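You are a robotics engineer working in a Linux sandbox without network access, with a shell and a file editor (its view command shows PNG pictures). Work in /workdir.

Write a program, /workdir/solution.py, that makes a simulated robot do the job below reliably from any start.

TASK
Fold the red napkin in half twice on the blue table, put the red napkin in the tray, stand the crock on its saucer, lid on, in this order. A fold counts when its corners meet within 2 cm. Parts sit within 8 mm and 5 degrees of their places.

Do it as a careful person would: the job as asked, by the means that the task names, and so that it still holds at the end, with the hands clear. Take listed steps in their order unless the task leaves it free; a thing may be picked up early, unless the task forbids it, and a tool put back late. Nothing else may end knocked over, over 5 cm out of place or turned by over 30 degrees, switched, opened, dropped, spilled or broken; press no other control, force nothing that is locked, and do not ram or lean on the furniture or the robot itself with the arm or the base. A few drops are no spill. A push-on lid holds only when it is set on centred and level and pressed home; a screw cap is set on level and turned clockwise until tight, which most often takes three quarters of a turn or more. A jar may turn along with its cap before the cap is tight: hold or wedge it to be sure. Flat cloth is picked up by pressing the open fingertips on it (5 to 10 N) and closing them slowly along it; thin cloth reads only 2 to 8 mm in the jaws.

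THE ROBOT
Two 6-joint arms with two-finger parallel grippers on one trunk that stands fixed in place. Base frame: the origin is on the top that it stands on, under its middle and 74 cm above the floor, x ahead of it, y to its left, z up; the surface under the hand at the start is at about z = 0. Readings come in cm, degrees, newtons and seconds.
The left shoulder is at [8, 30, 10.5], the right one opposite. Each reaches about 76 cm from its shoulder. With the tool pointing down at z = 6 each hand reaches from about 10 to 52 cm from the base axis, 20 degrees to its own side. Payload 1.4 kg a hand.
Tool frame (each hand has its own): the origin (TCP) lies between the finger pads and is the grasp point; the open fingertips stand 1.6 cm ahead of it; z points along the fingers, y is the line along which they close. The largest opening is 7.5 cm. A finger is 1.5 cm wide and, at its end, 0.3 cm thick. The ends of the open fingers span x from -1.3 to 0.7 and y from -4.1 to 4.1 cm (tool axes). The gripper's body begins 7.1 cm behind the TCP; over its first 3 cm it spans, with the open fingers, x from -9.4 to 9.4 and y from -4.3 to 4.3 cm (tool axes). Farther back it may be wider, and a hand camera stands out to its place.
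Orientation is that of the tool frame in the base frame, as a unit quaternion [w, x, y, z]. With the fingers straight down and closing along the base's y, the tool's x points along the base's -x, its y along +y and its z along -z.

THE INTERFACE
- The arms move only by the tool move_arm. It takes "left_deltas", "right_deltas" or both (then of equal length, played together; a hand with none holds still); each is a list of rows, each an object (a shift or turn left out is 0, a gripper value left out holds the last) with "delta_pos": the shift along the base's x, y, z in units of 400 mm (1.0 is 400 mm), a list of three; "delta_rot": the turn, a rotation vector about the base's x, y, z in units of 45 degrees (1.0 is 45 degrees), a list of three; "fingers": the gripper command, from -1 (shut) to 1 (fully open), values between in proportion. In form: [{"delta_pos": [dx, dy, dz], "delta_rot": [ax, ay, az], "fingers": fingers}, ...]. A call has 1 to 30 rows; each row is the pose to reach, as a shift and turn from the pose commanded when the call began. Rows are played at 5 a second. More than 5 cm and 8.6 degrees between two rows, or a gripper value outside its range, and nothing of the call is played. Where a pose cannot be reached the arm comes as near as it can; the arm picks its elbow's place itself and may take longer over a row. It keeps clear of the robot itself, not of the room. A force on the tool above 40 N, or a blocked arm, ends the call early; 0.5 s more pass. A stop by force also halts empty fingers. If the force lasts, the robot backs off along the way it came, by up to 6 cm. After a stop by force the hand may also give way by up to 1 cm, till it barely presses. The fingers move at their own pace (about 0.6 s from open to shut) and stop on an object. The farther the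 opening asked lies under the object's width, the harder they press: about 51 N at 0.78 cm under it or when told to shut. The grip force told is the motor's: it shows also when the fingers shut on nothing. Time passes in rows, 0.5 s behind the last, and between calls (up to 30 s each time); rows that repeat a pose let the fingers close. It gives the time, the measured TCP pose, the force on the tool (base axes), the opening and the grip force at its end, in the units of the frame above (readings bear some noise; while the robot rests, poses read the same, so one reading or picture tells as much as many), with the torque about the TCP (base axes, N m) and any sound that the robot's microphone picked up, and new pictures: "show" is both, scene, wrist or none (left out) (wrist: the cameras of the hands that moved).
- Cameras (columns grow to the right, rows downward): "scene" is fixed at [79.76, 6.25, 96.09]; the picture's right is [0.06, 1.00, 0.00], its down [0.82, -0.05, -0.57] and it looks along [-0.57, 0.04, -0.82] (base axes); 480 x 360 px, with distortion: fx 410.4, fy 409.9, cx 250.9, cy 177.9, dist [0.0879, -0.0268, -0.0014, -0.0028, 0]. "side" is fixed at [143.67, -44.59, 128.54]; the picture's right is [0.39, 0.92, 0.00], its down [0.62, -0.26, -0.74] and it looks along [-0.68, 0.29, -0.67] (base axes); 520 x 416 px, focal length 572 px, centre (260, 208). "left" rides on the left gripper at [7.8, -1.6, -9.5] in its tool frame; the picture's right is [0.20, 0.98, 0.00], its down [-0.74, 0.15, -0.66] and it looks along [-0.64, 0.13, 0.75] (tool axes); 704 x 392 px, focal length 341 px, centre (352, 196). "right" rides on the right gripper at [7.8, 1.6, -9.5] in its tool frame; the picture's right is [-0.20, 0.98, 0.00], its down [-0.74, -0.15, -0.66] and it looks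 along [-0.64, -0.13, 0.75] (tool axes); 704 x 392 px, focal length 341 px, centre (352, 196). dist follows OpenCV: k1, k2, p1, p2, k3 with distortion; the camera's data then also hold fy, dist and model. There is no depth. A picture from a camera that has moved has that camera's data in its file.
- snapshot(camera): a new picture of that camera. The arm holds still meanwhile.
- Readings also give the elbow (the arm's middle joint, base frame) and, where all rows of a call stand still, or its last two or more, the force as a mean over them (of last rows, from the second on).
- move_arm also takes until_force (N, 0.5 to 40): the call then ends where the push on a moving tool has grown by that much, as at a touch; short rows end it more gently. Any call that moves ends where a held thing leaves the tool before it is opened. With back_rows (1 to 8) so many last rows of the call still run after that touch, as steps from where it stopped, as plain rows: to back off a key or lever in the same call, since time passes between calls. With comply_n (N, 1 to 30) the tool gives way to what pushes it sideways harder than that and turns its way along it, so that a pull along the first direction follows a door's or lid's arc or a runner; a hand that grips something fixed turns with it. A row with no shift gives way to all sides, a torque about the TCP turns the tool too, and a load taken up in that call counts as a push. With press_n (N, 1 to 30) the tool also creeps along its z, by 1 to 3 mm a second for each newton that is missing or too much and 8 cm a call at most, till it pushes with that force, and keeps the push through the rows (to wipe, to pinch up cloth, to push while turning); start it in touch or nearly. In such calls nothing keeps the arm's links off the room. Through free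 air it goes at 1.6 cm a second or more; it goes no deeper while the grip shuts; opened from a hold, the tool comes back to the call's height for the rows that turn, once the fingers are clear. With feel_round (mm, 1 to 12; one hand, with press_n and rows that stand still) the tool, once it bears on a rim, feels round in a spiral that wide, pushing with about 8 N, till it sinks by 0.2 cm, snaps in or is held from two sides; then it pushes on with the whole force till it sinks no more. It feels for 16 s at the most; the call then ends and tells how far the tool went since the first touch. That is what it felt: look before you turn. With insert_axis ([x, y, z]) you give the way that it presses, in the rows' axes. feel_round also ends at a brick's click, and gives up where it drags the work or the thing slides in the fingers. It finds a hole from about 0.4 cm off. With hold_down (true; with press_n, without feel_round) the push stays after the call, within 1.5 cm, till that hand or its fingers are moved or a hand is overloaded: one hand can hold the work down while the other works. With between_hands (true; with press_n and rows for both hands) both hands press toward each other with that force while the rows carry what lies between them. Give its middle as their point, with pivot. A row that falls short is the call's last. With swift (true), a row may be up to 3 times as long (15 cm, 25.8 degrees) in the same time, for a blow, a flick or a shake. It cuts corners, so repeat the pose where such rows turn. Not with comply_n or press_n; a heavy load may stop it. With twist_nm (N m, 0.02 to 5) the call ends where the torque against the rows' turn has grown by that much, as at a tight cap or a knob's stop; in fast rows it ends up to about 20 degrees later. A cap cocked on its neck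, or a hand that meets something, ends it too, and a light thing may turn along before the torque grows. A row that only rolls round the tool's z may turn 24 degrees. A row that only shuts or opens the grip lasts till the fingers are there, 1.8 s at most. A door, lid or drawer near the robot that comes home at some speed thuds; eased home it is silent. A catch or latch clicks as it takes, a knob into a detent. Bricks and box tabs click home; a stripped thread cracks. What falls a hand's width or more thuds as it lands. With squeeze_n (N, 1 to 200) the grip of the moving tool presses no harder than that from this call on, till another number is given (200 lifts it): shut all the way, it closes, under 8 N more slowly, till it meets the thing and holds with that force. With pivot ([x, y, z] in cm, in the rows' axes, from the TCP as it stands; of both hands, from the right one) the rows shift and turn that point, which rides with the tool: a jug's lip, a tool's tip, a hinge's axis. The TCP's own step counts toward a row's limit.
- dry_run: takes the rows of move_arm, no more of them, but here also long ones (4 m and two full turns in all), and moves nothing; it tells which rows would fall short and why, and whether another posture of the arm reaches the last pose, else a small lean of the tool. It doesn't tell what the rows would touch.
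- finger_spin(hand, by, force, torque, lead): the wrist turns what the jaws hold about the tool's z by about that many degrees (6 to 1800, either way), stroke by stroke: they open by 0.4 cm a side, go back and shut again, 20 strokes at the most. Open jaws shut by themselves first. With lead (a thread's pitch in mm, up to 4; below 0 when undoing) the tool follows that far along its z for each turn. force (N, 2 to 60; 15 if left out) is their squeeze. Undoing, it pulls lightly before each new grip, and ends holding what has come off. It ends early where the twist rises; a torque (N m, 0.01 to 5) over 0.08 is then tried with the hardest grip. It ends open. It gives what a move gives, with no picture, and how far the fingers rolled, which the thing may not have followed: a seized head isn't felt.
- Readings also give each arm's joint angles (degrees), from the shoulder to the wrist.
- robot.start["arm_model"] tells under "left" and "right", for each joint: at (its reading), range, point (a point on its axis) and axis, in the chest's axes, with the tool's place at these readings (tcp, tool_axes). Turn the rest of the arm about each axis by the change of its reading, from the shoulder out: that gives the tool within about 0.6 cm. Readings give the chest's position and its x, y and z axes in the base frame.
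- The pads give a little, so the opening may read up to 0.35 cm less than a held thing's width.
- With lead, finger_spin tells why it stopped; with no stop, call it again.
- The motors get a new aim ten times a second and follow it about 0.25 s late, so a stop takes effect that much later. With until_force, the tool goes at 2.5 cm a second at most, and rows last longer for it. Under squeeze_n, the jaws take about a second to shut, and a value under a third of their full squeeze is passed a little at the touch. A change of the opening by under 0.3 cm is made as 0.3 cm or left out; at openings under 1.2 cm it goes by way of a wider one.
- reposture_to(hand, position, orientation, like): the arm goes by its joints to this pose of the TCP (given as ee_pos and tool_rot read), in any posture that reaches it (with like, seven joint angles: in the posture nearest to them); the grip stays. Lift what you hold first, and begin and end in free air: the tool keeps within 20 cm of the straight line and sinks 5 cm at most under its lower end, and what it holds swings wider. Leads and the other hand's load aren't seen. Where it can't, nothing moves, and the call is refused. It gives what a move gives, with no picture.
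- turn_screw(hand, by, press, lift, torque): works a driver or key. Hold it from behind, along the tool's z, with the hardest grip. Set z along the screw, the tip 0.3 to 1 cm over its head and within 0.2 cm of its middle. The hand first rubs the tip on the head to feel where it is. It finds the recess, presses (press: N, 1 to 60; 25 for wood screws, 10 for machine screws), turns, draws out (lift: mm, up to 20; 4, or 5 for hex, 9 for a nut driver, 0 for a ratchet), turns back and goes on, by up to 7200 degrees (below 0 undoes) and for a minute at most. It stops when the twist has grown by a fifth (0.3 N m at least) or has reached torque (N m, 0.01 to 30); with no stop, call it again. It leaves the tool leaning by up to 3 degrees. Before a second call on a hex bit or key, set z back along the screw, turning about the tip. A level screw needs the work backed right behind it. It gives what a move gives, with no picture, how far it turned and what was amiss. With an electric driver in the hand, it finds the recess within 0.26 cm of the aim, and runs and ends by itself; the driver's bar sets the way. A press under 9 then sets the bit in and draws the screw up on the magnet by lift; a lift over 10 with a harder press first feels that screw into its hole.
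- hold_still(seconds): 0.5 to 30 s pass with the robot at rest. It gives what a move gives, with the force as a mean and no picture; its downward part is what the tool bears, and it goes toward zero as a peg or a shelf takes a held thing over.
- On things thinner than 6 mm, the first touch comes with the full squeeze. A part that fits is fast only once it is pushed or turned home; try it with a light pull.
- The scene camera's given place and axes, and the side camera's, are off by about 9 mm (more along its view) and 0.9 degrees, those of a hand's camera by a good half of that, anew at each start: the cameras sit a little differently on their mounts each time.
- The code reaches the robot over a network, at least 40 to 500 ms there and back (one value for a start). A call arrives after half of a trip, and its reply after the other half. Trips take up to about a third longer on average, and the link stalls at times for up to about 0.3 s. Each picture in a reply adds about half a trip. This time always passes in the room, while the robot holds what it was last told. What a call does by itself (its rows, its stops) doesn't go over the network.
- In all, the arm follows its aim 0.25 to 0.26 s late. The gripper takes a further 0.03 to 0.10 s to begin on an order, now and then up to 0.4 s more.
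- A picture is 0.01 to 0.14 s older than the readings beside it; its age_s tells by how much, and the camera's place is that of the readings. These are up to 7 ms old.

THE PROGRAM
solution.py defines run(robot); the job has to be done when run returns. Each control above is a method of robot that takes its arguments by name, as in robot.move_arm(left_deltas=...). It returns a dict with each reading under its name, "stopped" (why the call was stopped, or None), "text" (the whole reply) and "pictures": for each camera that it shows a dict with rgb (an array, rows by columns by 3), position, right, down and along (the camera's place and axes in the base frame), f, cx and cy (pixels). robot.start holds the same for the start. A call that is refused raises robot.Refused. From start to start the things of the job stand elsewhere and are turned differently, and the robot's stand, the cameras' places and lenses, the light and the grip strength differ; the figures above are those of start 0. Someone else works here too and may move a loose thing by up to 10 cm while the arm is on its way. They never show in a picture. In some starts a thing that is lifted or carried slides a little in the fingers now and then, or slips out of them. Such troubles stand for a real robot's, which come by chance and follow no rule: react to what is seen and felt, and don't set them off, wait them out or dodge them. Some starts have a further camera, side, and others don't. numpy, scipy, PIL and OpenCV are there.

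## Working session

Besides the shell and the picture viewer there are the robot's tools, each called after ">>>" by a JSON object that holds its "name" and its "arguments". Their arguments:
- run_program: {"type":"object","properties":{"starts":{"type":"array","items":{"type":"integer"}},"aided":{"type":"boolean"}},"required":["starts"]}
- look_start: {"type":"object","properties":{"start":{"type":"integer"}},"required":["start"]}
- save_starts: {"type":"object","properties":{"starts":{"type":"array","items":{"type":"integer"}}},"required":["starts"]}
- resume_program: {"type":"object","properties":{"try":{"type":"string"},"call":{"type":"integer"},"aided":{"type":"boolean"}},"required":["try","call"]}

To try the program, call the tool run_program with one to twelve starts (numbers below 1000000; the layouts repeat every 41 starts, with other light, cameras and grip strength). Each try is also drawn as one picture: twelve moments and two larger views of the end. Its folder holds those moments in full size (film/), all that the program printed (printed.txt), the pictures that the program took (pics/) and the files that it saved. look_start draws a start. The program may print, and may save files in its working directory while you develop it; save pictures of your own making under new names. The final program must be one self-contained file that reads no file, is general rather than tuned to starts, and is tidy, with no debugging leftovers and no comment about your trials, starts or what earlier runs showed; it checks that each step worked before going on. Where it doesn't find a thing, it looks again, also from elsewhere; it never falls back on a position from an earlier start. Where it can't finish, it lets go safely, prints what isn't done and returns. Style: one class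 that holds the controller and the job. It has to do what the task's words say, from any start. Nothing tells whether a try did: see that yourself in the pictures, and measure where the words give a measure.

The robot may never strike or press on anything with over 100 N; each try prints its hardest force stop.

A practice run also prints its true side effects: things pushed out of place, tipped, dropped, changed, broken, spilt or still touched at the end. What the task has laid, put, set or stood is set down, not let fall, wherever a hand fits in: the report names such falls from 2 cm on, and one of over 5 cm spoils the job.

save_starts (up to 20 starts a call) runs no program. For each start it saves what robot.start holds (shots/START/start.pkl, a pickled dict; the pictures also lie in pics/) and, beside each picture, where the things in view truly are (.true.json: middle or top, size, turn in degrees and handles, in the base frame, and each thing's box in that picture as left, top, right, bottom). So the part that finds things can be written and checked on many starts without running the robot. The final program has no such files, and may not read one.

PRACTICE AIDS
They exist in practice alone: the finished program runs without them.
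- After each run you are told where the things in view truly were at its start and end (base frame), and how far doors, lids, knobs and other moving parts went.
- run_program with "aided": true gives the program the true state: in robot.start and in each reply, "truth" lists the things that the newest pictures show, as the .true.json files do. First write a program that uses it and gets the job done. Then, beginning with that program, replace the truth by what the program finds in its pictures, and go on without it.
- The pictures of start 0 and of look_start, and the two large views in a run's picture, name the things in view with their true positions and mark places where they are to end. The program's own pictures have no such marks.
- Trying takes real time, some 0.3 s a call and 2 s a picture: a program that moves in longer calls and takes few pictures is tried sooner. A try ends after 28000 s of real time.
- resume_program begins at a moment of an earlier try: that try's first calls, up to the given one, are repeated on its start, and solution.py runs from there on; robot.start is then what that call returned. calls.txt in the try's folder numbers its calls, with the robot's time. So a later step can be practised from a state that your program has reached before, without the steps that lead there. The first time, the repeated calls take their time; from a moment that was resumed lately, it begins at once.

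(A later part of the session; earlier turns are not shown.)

View /workdir/tmp/m.png

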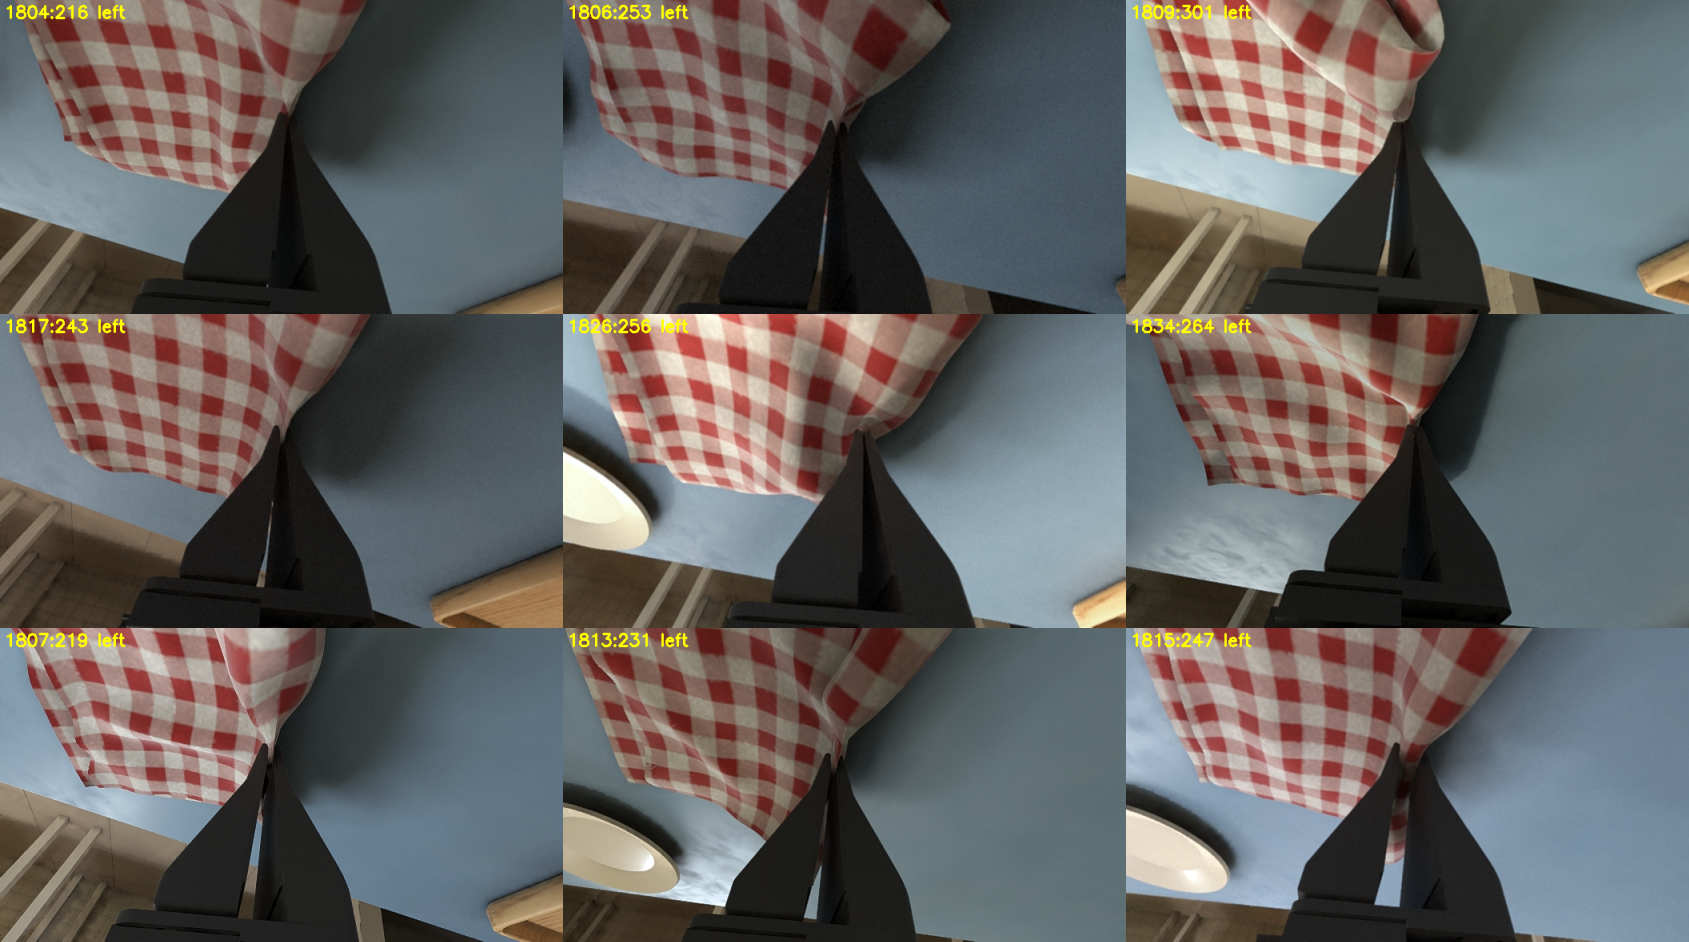

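```bash
cd /workdir && cat dev/p4_base.py; cat tmp/mkres.py
```

```text
# ---------------------------------------------------------------- controller and job

class Unfinished(Exception):
    """A step of the job could not be done."""


REST = {"left": vec(20, -15, 65, 80, 0, 0), "right": vec(-20, -15, 65, 80, 0, 0)}
SWEEP = [vec(az, -10, 65, 82, 28 * way, 105 * way) for az, way in ((-10, -1), (30, 1), (70, -1), (-30, 1), (20, 0), (85, 1))]
HOME = joints("left", vec(39, 30, 11), DOWN)  # the posture at which the tool's place reads true
SPREAD = np.r_[0.4, 0.4, 0.4, 2.3, 1.3, 2.2, np.full(3, 0.38), np.full(3, 0.35), np.full(3, 0.17)]


class Job:
    def __init__(self, robot):
        self.robot = robot
        self.state = robot.start
        self.errors = {h: np.zeros(15) for h in HANDS}
        self.errors.update(scene=np.zeros(6), side=np.zeros(6))
        self.aim = {h: self.reading(h) for h in HANDS}
        self.jaws = {h: 7.5 for h in HANDS}
        self.adrift = set()  # hands whose aim is known only roughly, since a row fell short
        self.holding = set()  # hands that have pinched the napkin and not let it go
        self.places = {}
        self.disturbed = False  # whether a thing has been moved since room for the napkin was chosen
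        self.loose = None  # where the open corners of the folded napkin lie
        self.lookouts = {}
        self.blues = {}  # of each camera, the bluest colour in each of its pictures

    # ------------------------------------------------------------ moving

    def reading(self, hand):
        return vec(*self.state[hand + "_ee_pos"]), from_quat(self.state[hand + "_tool_rot"])

    def angles(self, hand):
        return joints(hand, *self.reading(hand))

    def pose(self, hand):
        return self.true(hand, self.angles(hand))

    def shift(self, hand, e):
        return forward(hand, HOME)[0] - forward(hand, HOME + e[:6])[0] + e[12:]

    def true(self, hand, q, errors=None):
        """Where the tool truly is at these readings; the errors are of joints, camera mount and tool."""
        e = self.errors[hand] if errors is None else errors
        p, R = forward(hand, q + e[:6])
        return p + self.shift(hand, e), R

    def width(self, hand):
        return self.state[hand + "_width"]

    def posture(self, hand, p, R):
        """Joint readings that truly put the tool at p, turned as nearly to R as the arm reaches; or None."""
        offsets = self.errors[hand][:6]
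        p = p - self.shift(hand, self.errors[hand])
        axis = np.cross(vec(*(p[:2] - BASE[hand]), 0), UP)
        for extra in sorted(np.arange(-70, 125, 1.5), key=abs):
            leaning = turn(axis, extra) @ R
            q = joints(hand, p, leaning)
            for _ in range(3):
                if abs(q[5]) > 113:
                    leaning = turn(leaning[:, 2], math.copysign(112, q[5]) - q[5]) @ leaning
                    q = joints(hand, p, leaning)
            if slack(q - offsets) > 0 and unhindered(hand, q):
                return q - offsets
        return None

    def command(self, hand, p, R):
        q = self.posture(hand, p, R)
        if q is None:
            raise Unfinished("a place is out of reach")
        return q

    def exactly(self, hand, p, R, margin=1.0):
        """The arm's balls if it reaches this very pose, else None."""
        q = joints(hand, p - self.shift(hand, self.errors[hand]), R)
        if slack(q - self.errors[hand][:6]) > margin and unhindered(hand, q):
            return body(hand, q)
        return None

    def leeway(self, poses):
        """The least shift along x that brings all of these (hand, place, turn) into reach."""
        for x in sorted(np.arange(-15, 15.1, 1.5), key=lambda x: abs(x - 0.1)):
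            if all(self.posture(hand, p + (x, 0, 0), R) is not None for hand, p, R in poses):
                return vec(x, 0, 0)
        raise Unfinished("a place is out of reach")

    def within_reach(self, hand, p, R):
        """This pose of an empty hand, shifted along x as far as need be, or else with the tool upright."""
        try:
            return p + self.leeway([(hand, p, R)]), R
        except Unfinished:
            R = tool(heading(p[:2] - BASE[hand]))
            return p + self.leeway([(hand, p, R)]), R

    def play(self, tracks, jaws=None, rest=0, **options):
        """Send each hand through its joint angles, a row each; jaws gives openings in cm, one or one a row."""
        count = max(len(t) for t in tracks.values()) + rest
        for first in range(0, count, 30):
            rows, aim, widths = {}, {}, {}
            for hand, track in tracks.items():
                p0, R0 = self.aim[hand]
                opening = np.broadcast_to((jaws or {}).get(hand, self.jaws[hand]), count)
                rows[hand + "_deltas"] = []
                for k in range(first, min(count, first + 30)):
                    p, R = aim[hand] = forward(hand, track[min(k, len(track) - 1)])
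                    widths[hand] = float(opening[k])
                    rows[hand + "_deltas"].append({"delta_pos": ((p - p0) / 40).tolist(),
                                                   "delta_rot": (rotvec(R @ R0.T) / 45).tolist(),
                                                   "fingers": min(1.0, widths[hand] / 3.75 - 1)})
            try:
                self.state = self.robot.move_arm(**rows, **options)
            except self.robot.Refused as refusal:
                raise Unfinished(f"a move was refused ({refusal})") from refusal
            self.aim.update(aim)
            self.jaws.update(widths)
            if self.state["stopped"] or "out of reach" in self.state["text"]:
                for hand in tracks:
                    if self.state["stopped"] or "short by 0.0 cm" not in self.state["text"]:
                        self.aim[hand] = self.reading(hand)
                    else:
                        self.aim[hand] = self.aim[hand][0], self.reading(hand)[1]
                if not self.state["stopped"]:
                    self.adrift.update(tracks)
                return False
        return True

    def thin(self, routes, step):
        """Rows along finely sampled joint routes, none longer than step cm or the matching turn."""
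        def resampled(route, marks, way):
            return np.array([np.interp(marks, way, joint) for joint in np.transpose(route)]).T
        routes = {h: resampled(r, np.arange(2 * len(r) - 1) / 2, range(len(r))) for h, r in routes.items()}
        lengths = []
        for hand, route in routes.items():
            poses = [forward(hand, q) for q in route]
            lengths.append([max(np.linalg.norm(b[0] - a[0]) / step,
                                np.linalg.norm(rotvec(b[1] @ a[1].T)) / max(7.5, 1.65 * step))
                            for a, b in zip(poses, poses[1:])])
        way = np.r_[0, np.cumsum(np.max(lengths, axis=0) + 1e-6)]
        marks = np.linspace(0, way[-1], math.ceil(way[-1]) + 1)[1:]
        return {h: resampled(r, marks, way) for h, r in routes.items()}

    def aimed(self, hand):
        return joints(hand, *self.aim[hand])

    def route(self, hand, goal):
        """Joint angles on the way to these, with the hand kept up."""
        route = np.linspace(self.aimed(hand), goal, 21)
        floor = min(forward(hand, route[0])[0][2], forward(hand, goal)[0][2], 14)
        for q in route[1:-1]:
            while forward(hand, q)[0][2] < floor and q[1] > -30:
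                q[1] -= 1
        return route

    def swing(self, goals, jaws=None, step=8.0, **options):
        """Go by the joints to these angles, with empty hands; by way of their rest if the arms would come close."""
        left, right = (self.route(h, goals.get(h, self.aimed(h)))[2:-2:2] for h in HANDS)
        idle = [h for h in HANDS if h not in self.holding]
        if idle and min(gap(body("left", a), body("right", b)) for a, b in zip(left, right)) < APART - 1:
            self.play(self.thin({h: self.route(h, REST[h]) for h in idle}, step), swift=True)
        return self.play(self.thin({h: self.route(h, q) for h, q in goals.items()}, step), jaws, swift=step > 4.6, **options)

    def rest(self, *hands):
        """Take empty hands out of the way."""
        if any(np.abs(self.aimed(h) - REST[h]).max() > 0.1 for h in hands):
            self.swing({h: REST[h] for h in hands})
        for hand in self.adrift.intersection(hands):
            p, R = self.aim[hand] = forward(hand, REST[hand])
            self.state = self.robot.reposture_to(hand=hand, position=p.tolist(), orientation=to_quat(R),
                                                 like=self.state[hand + "_joint angles"])
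            self.adrift.remove(hand)

    def glide(self, ways, jaws=None, step=4.0, **options):
        """Take each hand in straight lines through its list of true poses."""
        routes = {}
        for hand, way in ways.items():
            way = [self.true(hand, self.aimed(hand))] + list(way)
            route = [self.aimed(hand)]
            for (p0, R0), (p1, R1) in zip(way, way[1:]):
                spin = rotvec(R1 @ R0.T)
                for s in np.linspace(0, 1, 9)[1:]:
                    R = Rotation.from_rotvec(spin * s, degrees=True).as_matrix() @ R0
                    q = self.posture(hand, p0 + (p1 - p0) * s, R)
                    route.append(route[-1] if q is None else q)
            routes[hand] = route
        return self.play(self.thin(routes, step), jaws, **options)

    def settle(self, goals, within=0.15, tries=3):
        """Take out what the soft joints lag behind these true poses."""
        for _ in range(tries):
            tracks = {}
            for hand, (p, R) in goals.items():
                q = self.posture(hand, p, R)
                if q is not None and np.linalg.norm(self.pose(hand)[0] - p) > within:
                    tracks[hand] = [self.aimed(hand) + np.clip(q - self.angles(hand), -2, 2)]
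                    tracks[hand][0][3] = min(tracks[hand][0][3], 87.0)
            if not tracks or not self.play(tracks):
                break

    def hold(self, jaws, rows=1, **options):
        return self.play({h: [self.aimed(h)] * rows for h in jaws}, jaws, **options)

    # ------------------------------------------------------------ seeing

    def placed(self, view, errors=None):
        """The view with its camera where it truly was."""
        e = self.errors[view["name"]] if errors is None else errors
        if view["name"] in HANDS:
            p, R = self.true(view["name"], view["q"], e)
            at, axes = self.mount(view["name"], e)
            return dict(view, at=p + R @ at, axes=axes @ R.T)
        spin = Rotation.from_rotvec(e[3:], degrees=True).as_matrix()
        return dict(view, at=view["given"][0] + e[:3], axes=view["given"][1] @ spin.T)

    def mount(self, hand, errors=None):
        e = self.errors[hand] if errors is None else errors
        return CAMERA_AT[hand] + e[6:9], CAMERA_AXES[hand] @ Rotation.from_rotvec(e[9:12], degrees=True).as_matrix().T

    def view(self, name, picture):
        rgb = np.asarray(picture["rgb"])
        smooth = cv2.GaussianBlur(rgb.astype(np.float32), (0, 0), 0.8)
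        view = {"name": name, "rgb": rgb, "f": picture["f"], "fy": picture.get("fy", picture["f"]),
                "cx": picture["cx"], "cy": picture["cy"], "dist": picture.get("dist"),
                "given": (vec(*picture["position"]), np.array([picture["right"], picture["down"], picture["along"]])),
                "colours": log_colours(rgb), "warm": smooth[..., 0] - smooth[..., 2], "free": np.ones(rgb.shape[:2], np.uint8)}
        self.blues.setdefault(name, []).append(bluest(view["colours"]))
        self.paint(view)
        if name in HANDS:
            view["q"], view["width"] = self.angles(name), self.width(name)
            view["free"] = unhidden(*self.mount(name), view["width"], 7 if self.errors[name].any() else 20)
        return self.placed(view)

    def paint(self, view):
        """Tell the materials in a picture by comparison with the table, the bluest thing in its camera's first pictures."""
        seen, known = bluest(view["colours"]), max(self.blues[view["name"]][:5], key=blueness)
        view["tints"] = view["colours"] - (seen if abs(blueness(seen - known)) < 0.1 else known)
        view["is"] = materials(view["tints"])

    def look(self, name):
        return self.view(name, self.robot.snapshot(camera=name)["pictures"][name])

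    def lookout_table(self, hand):
        """Random postures at base angle 0 from which the hand camera looks downward."""
        if hand not in self.lookouts:
            rng = np.random.default_rng(0)
            rows = []
            for q in rng.uniform([0, -28, 32, 55, -55, -112], [0, 65, 125, 82, 55, 112], (4000, 6)):
                p, R = forward(hand, q)
                at, axes = p + R @ CAMERA_AT[hand], CAMERA_AXES[hand] @ R.T
                if p[2] > 13 and at[2] > 17 and axes[2, 2] < -0.45 and p[0] > 16:
                    rows.append((q, at - vec(*BASE[hand], 0), axes, p[2]))
            self.lookouts[hand] = [np.array(column) for column in zip(*rows)]
        return self.lookouts[hand]

    def lookout(self, hand, points, width, unlike=(), other=None, above=13):
        """Joint angles from which the hand camera shows these points best."""
        qs, at, axes, height = self.lookout_table(hand)
        free = unhidden(*self.mount(hand), width, 18)
        free[:14], free[-14:], free[:, :14], free[:, -14:] = 0, 0, 0, 0
        local = points[::1 + len(points) // 24] - vec(*BASE[hand], 0)
        ranked = []
        for az in np.clip(heading(local.mean(0)) + np.arange(-30, 31, 10), -95, 95):
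            sight = (local @ turn(UP, az))[None] - at[:, None]
            d = sight @ axes.transpose(0, 2, 1)
            uv = (vec(352, 196) + 340.7 * d[..., :2] / np.maximum(d[..., 2:], 0.5)).astype(int)
            seen = free[np.clip(uv[..., 1], 0, 391), np.clip(uv[..., 0], 0, 703)]
            far = np.linalg.norm(sight, axis=2)
            merit = (seen * np.minimum(1, 30 / far) * (sight[..., 2] / far) ** 2).mean(1) * seen.mean(1) ** 2
            q = qs + vec(az, 0, 0, 0, 0, 0)
            score = merit * np.exp(-np.abs(q - self.aimed(hand)).max(1) / 400) * (height > above)
            for used in unlike:
                score = score * step_up(np.abs(q - used).max(1), 0, 110)
            order = np.argsort(-score)
            ranked += [(score[i], q[i]) for i in np.r_[order[:40], order[40:600:8]]]
        others = body(OTHER[hand], self.aimed(OTHER[hand]) if other is None else other)
        for score, q in sorted(ranked, key=lambda r: -r[0]):
            way = np.linspace(q, self.aimed(hand), 7)[:5]
            if all(gap(body(hand, on_way), others) > APART + 1 and unhindered(hand, on_way) for on_way in way):
                return q - self.errors[hand][:6]
        return REST[hand]

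    # ------------------------------------------------------------ finding the things, and the arms' errors

    def visit(self, goals, width=7.5):
        """Pictures from the hand cameras at these joint angles."""
        self.swing(goals, {h: width for h in goals}, step=9.0, rest=1)
        return [self.look(h) for h in goals]

    def find_things(self, views):
        taken = []
        for name, room in (("tray", 15), ("saucer", 8), ("lid", 7), ("crock", 7), ("napkin", 0)):
            self.places[name] = spot(views, name, taken)
            if self.places[name] is not None:
                taken.append((self.places[name], room))
        return len(taken) == 5

    def survey(self):
        """Find every thing, and fit the errors of joints and cameras to the things' outlines."""
        views = [self.view(n, p) for n, p in self.state["pictures"].items()]
        self.glide({h: [(self.pose(h)[0] + 5 * UP, turn(self.pose(h)[1][:, 1], -15) @ self.pose(h)[1])] for h in HANDS})
        for k, posture in enumerate(SWEEP):
            views += self.visit({h: posture * MIRROR[h] for h in HANDS})
            if k in (1, 2):
                views += [self.look(n) for n in ("scene", "side") if n in self.robot.start["pictures"]]
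            for view in views if k else ():
                self.paint(view)
            if k and self.find_things(views):
                break
        else:
            raise Unfinished("not found: " + ", ".join(n for n, p in self.places.items() if p is None))
        self.calibrate(views, (30, 14, 7))
        used = {h: [v["q"] for v in views if v["name"] == h] for h in HANDS}
        for k in range(4):
            goals = {}
            for hand in HANDS:
                near = sorted(STUFF, key=lambda n: np.linalg.norm(self.places[n][:2] - BASE[hand]))
                near = [n for n in near if np.linalg.norm(self.places[n][:2] - BASE[hand]) < 48] or near[:1]
                name = near[k % len(near)]
                goals[hand] = self.lookout(hand, outline(name, self.places[name])[::4], 7.5, used[hand][1:],
                                           goals.get(OTHER[hand], REST[OTHER[hand]]))
                used[hand].append(goals[hand])
            views += self.visit(goals)
        self.calibrate(views, (14, 7, 4))
        self.inside = table_top([self.placed(v) for v in views])

    def spotted(self, views, name):
        """A thing's rough place in these pictures, away from the other things; or None."""
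        others = [n for n in STUFF if n != name and name != "napkin"]
        return spot(views, name, [(self.places[n], 15 if n == "tray" else 4) for n in others])

    def search(self, name):
        """Look round the table for a thing whose place is not known any more."""
        self.rest(*HANDS)
        views = [self.look("scene")]
        for posture in SWEEP:
            views += self.visit({h: posture * MIRROR[h] for h in HANDS}, 0.0)
            found = self.spotted(views, name)
            if found is not None:
                self.places[name] = found
                return
        raise Unfinished(f"the {name} is not to be seen")

    def watch(self, view, names=STUFF):
        """Follow the rigid things that a picture of the scene shows away from their places; which they are."""
        moved = []
        for name in names:
            found = measure([view], name, self.places[name])
            rough = self.spotted([view], name) if found is None else None
            found = found if rough is None else measure([view], name, rough)
            if found is not None and 1.5 < np.linalg.norm((found - self.places[name])[:2]) < 13:
                self.places[name] = found
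                moved.append(name)
        self.disturbed |= bool(moved)
        return moved

    def calibrate(self, views, reaches):
        """Least squares over the errors of arms and cameras and the places of the rigid things."""
        names = list(self.errors) + list(STUFF)
        value = lambda n: self.errors[n] if n in self.errors else self.places[n]
        ends = np.cumsum([len(value(n)) for n in names])
        part = {n: np.arange(end - len(value(n)), end) for n, end in zip(names, ends)}
        x = np.concatenate([value(n) for n in names])
        mean, spread = x.copy(), np.full(len(x), 3.0)
        for n in self.errors:
            mean[part[n]], spread[part[n]] = 0, SPREAD if n in HANDS else 0.6
        spread[[part[n][2] for n in RIMS]] = 0.01
        tips = {(h, side): [] for h in HANDS for side in (-1, 1)}
        for view in views:
            if view["name"] in HANDS and view["width"] > 7.3:
                for side, uv in view.setdefault("tips", fingertips(view)).items():
                    tips[view["name"], side].append(uv)

        def tip_misfit(hand, side, uv):
            def misfit(x):
                at, axes = self.mount(hand, x[part[hand]])
                return (project(dict(HAND_LENS, at=at, axes=axes), tip_point(side, 7.5))[0] - uv) / 1.2
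            return misfit, part[hand][6:12], 99.0, 1.0

        def rim_misfit(view, reach):
            now = self.placed(view, x[part[view["name"]]])
            seen = {n: rim_edges(now, n, x[part[n]], reach if view["name"] in HANDS else reach / 2) for n in STUFF}
            seen = {n: s for n, s in seen.items() if len(s[0]) > 7}

            def misfit(x):
                now = self.placed(view, x[part[view["name"]]])
                return np.concatenate([((project(now, outline(n, x[part[n]])[k])[0] - uv) * normal).sum(1)
                                       for n, (k, uv, normal) in seen.items()])
            count = sum(len(s[0]) for s in seen.values())
            noise = 1.5 if view["name"] in HANDS else 0.7
            return misfit, np.concatenate([part[n] for n in [view["name"], *seen]]), reach / 3, \
                min(1, 10 / count) / noise ** 2 if count else 0

        for reach in reaches:
            terms = [tip_misfit(h, side, np.median(uv, axis=0)) for (h, side), uv in tips.items() if uv]
            terms += [t for t in (rim_misfit(v, reach) for v in views) if t[3]]
            slopes = [np.transpose([(f(x + 0.01 * (np.arange(len(x)) == i)) - f(x)) * 100 for i in used])
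                      for f, used, _, _ in terms]
            for _ in range(6):
                H, g = np.diag(spread ** -2), (x - mean) / spread ** 2
                for (f, used, scale, weight), J in zip(terms, slopes):
                    r = f(x)
                    w = weight / (1 + (r / scale) ** 2)
                    H[np.ix_(used, used)] += J.T @ (J * w[:, None])
                    g[used] += J.T @ (w * r)
                x = x - np.linalg.solve(H, g)
        for n in names:
            value(n)[:] = x[part[n]]
"""mkres.py run:call ... -> dev/res.py with what the program knew at those moments"""
import sys,re,base64,zlib
exec(open('/workdir/tmp/rep.py').read())
out={}
for k,arg in enumerate(sys.argv[1:]):
    run,call=arg.split(':'); call=int(call); T=trace(run)
    v=[t for t in T if t[0]=='view' and t[1]<=call][-1]; m=[t for t in T if t[0]=='move' and t[1]<=call][-1]
    zone=[t for t in T if t[0]=='zone' and t[1]<=call][-1][2]
    L=lambda d:{k:(x.tolist() if hasattr(x,'tolist') else x) for k,x in d.items()}
    top=(zone.pop('inside')>-1).astype(np.uint8)
    st=v[4] if v[1]>m[1] else m[3]
    out[(round(st['time'],1),round(st['left_ee_pos'][0]))]=dict(k=k,name=arg,errors=L(v[5]),places=L(v[6]),aim=L(m[2]),zone=L(zone),top=base64.b64encode(zlib.compress(top.tobytes())).decode())
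open('/workdir/dev/res.py','w').write('\nRESUME = '+repr(out)+'\n')
```

```bash
cd /workdir && cat dev/dev_tail.py; cat tmp/mock.py; cat tmp/rep.py
```

```text
import pickle, time, traceback, os
np.set_printoptions(precision=2, suppress=True, linewidth=200)
NAMES = {"saucer": "saucer", "lid": "crock lid", "crock": "soup crock", "tray": "tray", "napkin": "red napkin"}


class Spy:
    """Passes calls on to the robot and notes what comes back."""
    def __init__(self, robot, job):
        self._r, self._j, self.start, self.Refused = robot, job, robot.start, robot.Refused

    def __getattr__(self, name):
        def call(**kw):
            r = getattr(self._r, name)(**kw)
            self._j.note(name, kw, r)
            return r
        return call


def brief(x):
    if isinstance(x, np.ndarray):
        return str(np.round(x, 1).tolist()) if x.size < 10 else "..."
    if isinstance(x, dict) and "rgb" in x:
        return "view"
    if isinstance(x, dict):
        return "{" + " ".join(f"{k[0]}:{brief(v)}" for k, v in x.items()) + "}"
    if isinstance(x, Shape):
        return f"shape{x.area:.0f}"
    if isinstance(x, (tuple, list)):
        return "(" + " ".join(brief(v) for v in x if not (isinstance(v, np.ndarray) and v.shape == (3, 3))) + ")"
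    if isinstance(x, float):
        return f"{x:.2f}"
    return "" if callable(x) else str(x)


class Dev(Job):
    def __init__(self, robot):
        self.truth, self.calls, self.shots, self.t0, self.depth = {}, 0, 0, time.time(), 0
        self.logf = open("log.txt", "w")
        self.trace = open("trace.pkl", "wb")
        super().__init__(Spy(robot, self))
        self.calls = -1
        self.note("start", {}, robot.start)

    def note(self, name, kw, r):
        self.calls += 1
        for t in r.get("truth") or []:
            old = self.truth.get(t["name"])
            if old and t["name"] in ("saucer", "crock lid", "soup crock", "tray") and np.linalg.norm(np.subtract(old["centre"], t["centre"])) > 0.25:
                self.log("   moved", t["name"], old["centre"], t["centre"], "tilt", t["tilt"])
            self.truth[t["name"]] = t
        if name not in ("snapshot", "start"):
            extra = [l[:220] for l in r["text"].split("\n") if not l.startswith(("left_", "right_", "time", "chest", "left joints", "right joints", "stops so far"))]
            if extra:
                self.log("   !", name, extra)
            if "left_ee_pos" in r:
                pickle.dump(("move", self.calls, {h: self.aimed(h) for h in HANDS}, {k: v for k, v in r.items() if k not in ("pictures", "text")}), self.trace)

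    def log(self, *a):
        print(f"[{self.calls} {self.state['time']:.0f}s]" + " " * self.depth, *a, file=self.logf, flush=True)

    def view(self, name, picture):
        v = super().view(name, picture)
        pickle.dump(("view", self.calls, name, {k: x for k, x in picture.items() if k != "rgb"}, {k: x for k, x in self.state.items() if k not in ("pictures", "text")},
                     {k: x.copy() for k, x in self.errors.items()}, {k: None if x is None else np.array(x) for k, x in self.places.items()}, dict(self.truth)), self.trace)
        self.trace.flush()
        v["call"] = self.calls
        return v

    def say(self, h, tag=""):
        p, R = self.pose(h)
        self.log(tag, h, p, "lag", self.reading(h)[0] - self.aim[h][0], "F", self.state.get(h + "_mean force", self.state[h + "_force"]), "w", self.width(h))

    def nap(self, tag=""):
        t = self.truth.get("red napkin")
        if t:
            C = np.array(t["own_corners"])
            d = lambda a, b: round(float(np.linalg.norm(C[a] - C[b])), 1)
            self.log("   nap", tag, t["own_corners"], t["lies_open"], t["top_z"], "sides", d(0, 1), d(2, 3), "|", d(1, 2), d(3, 0), "diag", d(0, 2), d(1, 3))
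            return C

    def report_places(self):
        self.log("errors", self.errors["left"], self.errors["right"])
        if self.truth:
            self.log("place err", *[f"{n} {self.places[n][:2] - self.truth[NAMES[n]]['centre'][:2]}" for n in STUFF], "yaw", self.places["tray"][2])

    def survey(self):
        super().survey()
        self.report_places()

    def plan_zone(self):
        r = super().plan_zone()
        self.log("zone", self.middle, heading(self.axes[:, 0]), self.near, r)
        pickle.dump(("zone", self.calls, dict(middle=self.middle, axes=self.axes, near=self.near, far=self.far, inside=self.inside)), self.trace)
        return r

    def map_napkin(self, hands, guess, matters=None, **kw):
        shape = super().map_napkin(hands, guess, matters, **kw)
        box = corners(shape, self.axes[:, 0])
        self.log(f"map area {shape.area:.0f}", "box", brief(box), "sides", sides(box), "blunt", blunt(shape, box), f"ragged {ragged(shape.rim, box):.2f}")
        self.nap()
        pickle.dump(("shape", self.calls, tuple(shape), self.truth.get("red napkin")), self.trace)
        return shape

    def pinch(self, grips, opening, *a, **kw):
        spots = super().pinch(grips, opening, *a, **kw)
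        for h in grips:
            R = grips[h][1]
            self.log("pinch", h, brief(grips[h][0]), "at", spots[h], "op", opening, "y", brief(R[:, 1]), "z", brief(R[:, 2]), "w", self.width(h), offs(self, h))
        return spots

    def let_go(self, hands, *a):
        self.log("let_go", {h: brief(self.tip(h)) for h in hands}); self.nap("held")
        return super().let_go(hands, *a)

    def locate(self, name, hand):
        view = super().locate(name, hand); p = self.places[name]
        t = self.truth.get(NAMES[name])
        self.log("locate", name, hand, p, *(["err", p[:2] - t["centre"][:2], "foot", t["foot_top_z"], "tilt", t["tilt"]] if t else []))
        return view

    def watch(self, *a):
        moved = super().watch(*a)
        if moved:
            self.log("WATCH", {n: self.places[n] for n in moved})
        return moved

    def set_down(self, name, hand, *a):
        self.look(hand)
        super().set_down(name, hand, *a)
        self.say(hand, "down")
        t = self.truth.get(NAMES[name])
        if t:
            self.log("down", t["centre"], t["foot_top_z"], t["tilt"])


def traced(name):
    inner = getattr(Dev, name)

    def call(self, *a, **kw):
        self.log(">", name, *map(brief, a))
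        self.depth += 1
        try:
            r = inner(self, *a, **kw)
        except Unfinished as e:
            self.log("X", name, e)
            raise
        finally:
            self.depth -= 1
        if r is not None:
            self.log("<", name, brief(r))
        return r
    setattr(Dev, name, call)


for _n in ("spread", "open_out", "draw_out", "lay_out", "take_side", "shove", "smooth", "fold_once", "square_up", "fold_again", "to_tray", "put_down", "stack", "move", "make_way", "lay", "park"):
    if hasattr(Dev, _n):
        traced(_n)


def offs(j, h):
    if "red napkin" not in j.truth:
        return ""
    d = np.linalg.norm(np.array(j.truth["red napkin"]["own_corners"]) - j.tip(h), axis=1)
    return f"corner {d.argmin()} at {d.min():.1f}"


def run(robot):
    job = Dev(robot)
    try:
        experiment(job)
    except Exception:
        job.log(traceback.format_exc())
        print("EXC")
    job.log("real", round(time.time() - job.t0))
"""Kinematic dry run of the whole job on the layouts' true places."""
exec(open('/workdir/tmp/rep.py').read())
import traceback, time
def fake_places(j,s):
    T=things(s)
    for n in RIMS: j.places[n]=vec(*T[NAMES[n]]['centre'][:2],0)
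    j.places['tray']=vec(*T['tray']['centre'][:2],T['tray']['yaw'],-0.5)
    j.places['napkin']=vec(*T['red napkin']['centre'][:2],0)
    t=([v for k,v in T.items() if 'table' in k]+[dict(top=[T['tray']['centre'][0]-18.5,T['tray']['centre'][1]-35],yaw=90)])[0]; xy=plane(MAP_ORIGIN,MAP_STEP,MAP_SHAPE,0)[...,:2]
    c=t.get('centre') or t.get('top'); loc=np.abs((xy-c[:2])@turn(UP,t['yaw'])[:2,:2]); j.top=((loc[...,0]<69.5)&(loc[...,1]<37)).astype(np.uint8); j.inside=cv2.distanceTransform(j.top, cv2.DIST_L2, 3) * MAP_STEP - 1
class MockRobot:
    class Refused(Exception): pass
    def __init__(s):
        st=pickle.load(open('/workdir/shots/0/start.pkl','rb')); s.start={k:v for k,v in st.items() if k!='pictures'}; s.st=dict(s.start); s.notes=[]; s.stage=''; s.t=0; s.thick=0.2
    def reposture_to(s,**kw): return s.st
    def move_arm(s,swift=False,**kw):
        st=dict(s.st,stopped=None,text=''); n=0; tracks={}
        for h in HANDS:
            p0,R0=vec(*s.st[h+'_ee_pos']),from_quat(s.st[h+'_tool_rot']); rows=kw.get(h+'_deltas'); tracks[h]=[joints(h,p0,R0)]
            if not rows: continue
            pp,RR=p0,R0; n=len(rows); tracks[h]=[]
            for r in rows:
                p=p0+40*vec(*r['delta_pos']); R=Rotation.from_rotvec(45*vec(*r['delta_rot']),degrees=True).as_matrix()@R0
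                k=3 if swift else 1
                if np.linalg.norm(p-pp)>5*k or np.linalg.norm(rotvec(R@RR.T))>8.6*k: s.notes.append((s.stage,'ROW',h,np.linalg.norm(p-pp).round(1),np.linalg.norm(rotvec(R@RR.T)).round(1)))
                assert -1<=r['fingers']<=1
                pp,RR=p,R; q=joints(h,p,R); tracks[h].append(q)
                if slack(q)<-1: s.notes.append((s.stage,'limit',h,np.round(q).tolist()))
                if gap(body(h,q)[7:],np.vstack([body(h,q)[:2],[*BASE[h],4,5]]))<-0.3 or gap(body(h,q)[2:],POLE)<3: s.notes.append((s.stage,'self',h))
            st[h+'_ee_pos']=p.tolist(); st[h+'_tool_rot']=to_quat(R); w=(r['fingers']+1)*3.75
            st[h+'_width']=w if w>0 else (s.st[h+'_width'] if s.st[h+'_width']<0.1 or s.st[h+'_width']==s.thick else (s.thick if p[2]<3.5 or s.thick>0.41 and p[2]<12 else 0))
        g=min(gap(body('left',tracks['left'][min(i,len(tracks['left'])-1)]),body('right',tracks['right'][min(i,len(tracks['right'])-1)])) for i in range(n))
        if g<3: s.notes.append((s.stage,'gap',round(g,1)))
        if g<3 and os.environ.get('V'):
            for i in range(n):
                q=[tracks[h][min(i,len(tracks[h])-1)] for h in HANDS]; a,b=body('left',q[0]),body('right',q[1]); D=np.linalg.norm(a[:,None,:3]-b[None,:,:3],axis=2)-a[:,None,3]-b[None,:,3]
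                if D.min()==g: print(s.stage,i,n,round(g,1),np.unravel_index(D.argmin(),D.shape),a[-1,:3].round(),b[-1,:3].round(),np.round(q[0]),np.round(q[1]))
        s.t+=0.2*n+0.9; s.st=st; return st
def poly(P):
    P=np.array(P)[:,:2]; pts=plane(P.mean(0)-40,CELL,(CELLS,CELLS),0)[...,:2]; m=np.zeros((CELLS,CELLS),np.uint8)
    cv2.fillPoly(m,[np.round((P-pts[0,0])/CELL).astype(np.int32)[:,::-1]],1); return shape_of(pts,m,m*1.0)
class Mock(Job):
    def look(s,name): return None
    def command(s,hand,p,R):
        try: return super().command(hand,p,R)
        except Unfinished:
            raise Unfinished(f"reach {hand} {p} r {np.linalg.norm(p[:2]-BASE[hand]):.0f} az {heading(p[:2]-BASE[hand]):.0f} y {R[:,1]} z {R[:,2]}")
    def survey(s): s.swing(REST)
    def locate(s,name,hand):
        s.visit({hand:s.lookout(hand,outline(name,s.places[name])[::4],0.0)},0.0); return s.places[name]
    def rect(s,c,a,b,R=None):
        R=s.axes if R is None else R
        return [c+R@vec(u*a/2,v*b/2,0) for u,v in ((1,1),(-1,1),(-1,-1),(1,-1))]
    def map_napkin(s,hands,guess,matters=None,sharp=0):
        hand=min(hands,key=lambda h: np.linalg.norm(guess.mean(0)[:2]-BASE[h])); s.visit({hand:s.lookout(hand,guess,0.0)},0.0)
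        F=s.far; k=s.script.pop(0)
        if k=='half' and s.robot.stage=='map_napkin' and sharp==0: raise Unfinished('NOT FLAT')
        if k=='half' and guess[0,2]>0.9: k='quarter' if guess[0,2]<1.5 else 'tray'
        if k=='heap':
            if np.linalg.norm(s.places['napkin'][:2]-BASE[s.near])>57: s.script.insert(0,'heap'); P=ring(s.places['napkin'],8); s.places['napkin']=s.middle; return poly(P)
            return poly(ring(s.places['napkin'],8)*1+np.random.default_rng(0).normal(0,.3,(48,3)))
        if k=='drag': return poly([s.at(-4,-20,0,F),s.at(6,0,0,F),s.at(1,10,0,F),s.at(-8,0,0,F)])
        if k=='tri': return poly([s.at(-13,-18,0,F),s.at(8,0,0,F),s.at(-13,18,0,F)])
        if k=='near': return poly(s.rect(s.at(-1,0,0,F),24,31))
        if k=='messy': return poly(s.rect(s.at(-1,0,0,F),28,31))
        if k=='skew': return poly(s.rect(s.at(1,0,0,F),28,28))
        if k=='flat': return poly(s.rect(s.middle,31.2,31.2))
        if k=='half': return poly(s.rect(guess.mean(0),15.4,31))
        if k=='quarter': return poly(s.rect(guess.mean(0),15.4,15.4))
        if k=='tray': return poly(s.rect(vec(*s.places['tray'][:2],0),15.4,15.4,turn(UP,s.places['tray'][2])))
    def stretch(s,middle,turns,span):
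        span=36 if s.script[0]=='tri' else 29
        s.carry({h:[(middle+s.axes[:,1]*side*(span+2)/2,turns[h])] for h,side in zip(HANDS,(1,-1))}); return span
    def watch(s,*a): return []
    def second_fold(s,box,shifts):
        r=super().second_fold(box,shifts); s.robot.notes.append(('f2',r[0].round().astype(int).tolist(),r[1][0]+'WRONG'*(r[3][0]==3)) if r[0].any() or len(shifts)==1 else ('',)); return r
    def tray_grip(s,box,shifts):
        r=super().tray_grip(box,shifts); s.robot.notes.append(('T',r[0].round().astype(int).tolist(),r[1][0])); return r
    def check(s,*a): pass
    def move(s,name,goal,base=None):
        s.robot.thick={'crock':0.45,'lid':2.2}[name]; s.robot.notes.append((name,s.plan_move(name,s.places[name],goal)))
        r=super().move(name,goal,base); s.robot.thick=0.2; return r
    def both(s,grip):
        r=super().both(grip)
        if r is None: s.robot.notes.append((s.robot.stage,'NOGRIP'))
        return r
    def leeway(s,poses):
        try: return super().leeway(poses)
        except Unfinished: raise Unfinished('leeway '+' '.join(f"{h} {p} x {R[:,0]} z {R[:,2]}" for h,p,R in poses if s.posture(h,p,R) is None))
    def smooth(s,ks):
        s.n=0; super().smooth(ks)
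        if s.n<len(ks): s.robot.notes.append(('NOSTROKE',np.round(ks[0][0]).tolist(),len(ks)-s.n))
    def stroke(s,grips): s.n+=len(grips); super().stroke(grips)
    def let_go(s,hands,opening=4.0):
        if opening==3.0: s.robot.notes.append((s.robot.stage[:6]+str(len(hands)),'lean',[round(math.degrees(math.acos(min(1,-s.pose(h)[1][2,2])))) for h in hands]))
        super().let_go(hands,opening)
def staged(name):
    inner=getattr(Mock,name)
    def call(s,*a,**k):
        old,s.robot.stage=s.robot.stage,name
        r=inner(s,*a,**k); s.robot.stage=old; return r
    setattr(Mock,name,call)
for n in ('spread','open_out','draw_out','lay_out','fold_once','fold_again','square_up','to_tray','stack','make_way','map_napkin','locate','lift_heap','take','take_side','smooth','carry_over'): staged(n)
drift=lambda *a:(1,np.zeros(2))
measure=lambda views,name,place: np.array(place)
if __name__=='__main__':
  for s in map(int,sys.argv[1:]):
    r=MockRobot(); j=Mock(r); t0=time.time()
    try: fake_places(j,s)
    except Exception as e: print(s,'no shot'); continue
    j.KIND=os.environ.get('KIND','edge'); j.script=['heap','drag','tri','near','near','messy','flat',]+['half']*19; err=''; room=0
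    try:
        j.prepare()
        sq=np.array([j.at(u,v,0,'left')[:2] for u in np.linspace(-15.6,15.6,17) for v in np.linspace(-15.6,15.6,17)]); room=j.clearance(sq).min()
        j.fold_and_store(); j.stack('crock','saucer',WELL); j.stack('lid','crock',SEAT); j.swing(REST)
    except Unfinished as e: err='UNFINISHED '+r.stage+' '+str(e)+' '+' < '.join(f.name for f in traceback.extract_tb(e.__traceback__)[::-1] if f.name!='call')
    notes=[]
    for n in r.notes:
        if n[:2] not in [m[:2] for m in notes]: notes.append(n)
    print(s,j.middle[:2],round(heading(j.axes[:,0])),j.near[0],f'room {room:.1f} t {r.t:.0f} cpu {time.time()-t0:.0f}',err,' '.join(' '.join(map(str,n)).replace("'",'')+';' for n in notes),flush=True)
import json,glob,pickle,sys,os
open('/workdir/tmp/all.py','w').write(''.join(open(_f).read() for _f in sorted(glob.glob('/workdir/dev/p[0-9]*.py')))); exec(compile(open('/workdir/tmp/all.py').read(),'/workdir/tmp/all.py','exec'))
np.set_printoptions(precision=2,suppress=True,linewidth=200)
NAMES = {"saucer": "saucer", "lid": "crock lid", "crock": "soup crock", "tray": "tray", "napkin": "red napkin"}
def things(s):
    T={}
    for f in glob.glob(f'/workdir/shots/{s}/pics/*.true.json') or glob.glob(f'/workdir/shots/{s%41}/pics/*.true.json'):
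        for t in json.load(open(f))['things']: T[t['name']]=t
    return T
class FakeRobot:
    def __init__(s,start): s.start=start
def trace(run):
    out=[]
    with open(f'/workdir/runs/{run}/trace.pkl','rb') as f:
        while True:
            try: out.append(pickle.load(f))
            except Exception: return out
def replay(run,calls=None,fresh=False):
    """job, views as they were (or with zero errors when fresh)"""
    tr=[t for t in trace(run) if t[0]=='view']; j=Job(FakeRobot(tr[0][4])); V=[]
    files={n:iter(sorted(glob.glob(f'/workdir/runs/{run}/pics/*_{n}.png'),key=lambda f:int(f.split('/')[-1].split('_')[0]))[-sum(t[2]==n for t in tr):]) for n in ('left','right','scene','side')}
    for _,call,name,pic,state,errors,places,truth in tr:
        f=next(files[name])
        if calls is not None and call not in calls: continue
        j.state=state
        if not fresh: j.errors=errors; j.places=places
        v=j.view(name,dict(pic,rgb=cv2.imread(f)[...,::-1].copy())); v['call']=call; v['truth']=truth; v['places']=places; V.append(v)
    return j,V
def montage(ims,cols,scale=1,out='/workdir/tmp/m.png'):
    ims=[cv2.resize(i,None,fx=scale,fy=scale,interpolation=cv2.INTER_AREA if scale<1 else cv2.INTER_CUBIC) for i in ims]
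    H=max(i.shape[0] for i in ims);W=max(i.shape[1] for i in ims); M=np.zeros((-(-len(ims)//cols)*H,cols*W,3),np.uint8)
    for k,i in enumerate(ims): M[k//cols*H:k//cols*H+i.shape[0],k%cols*W:k%cols*W+i.shape[1]]=i if i.ndim==3 else i[...,None]
    cv2.imwrite(out,M[...,::-1])
```

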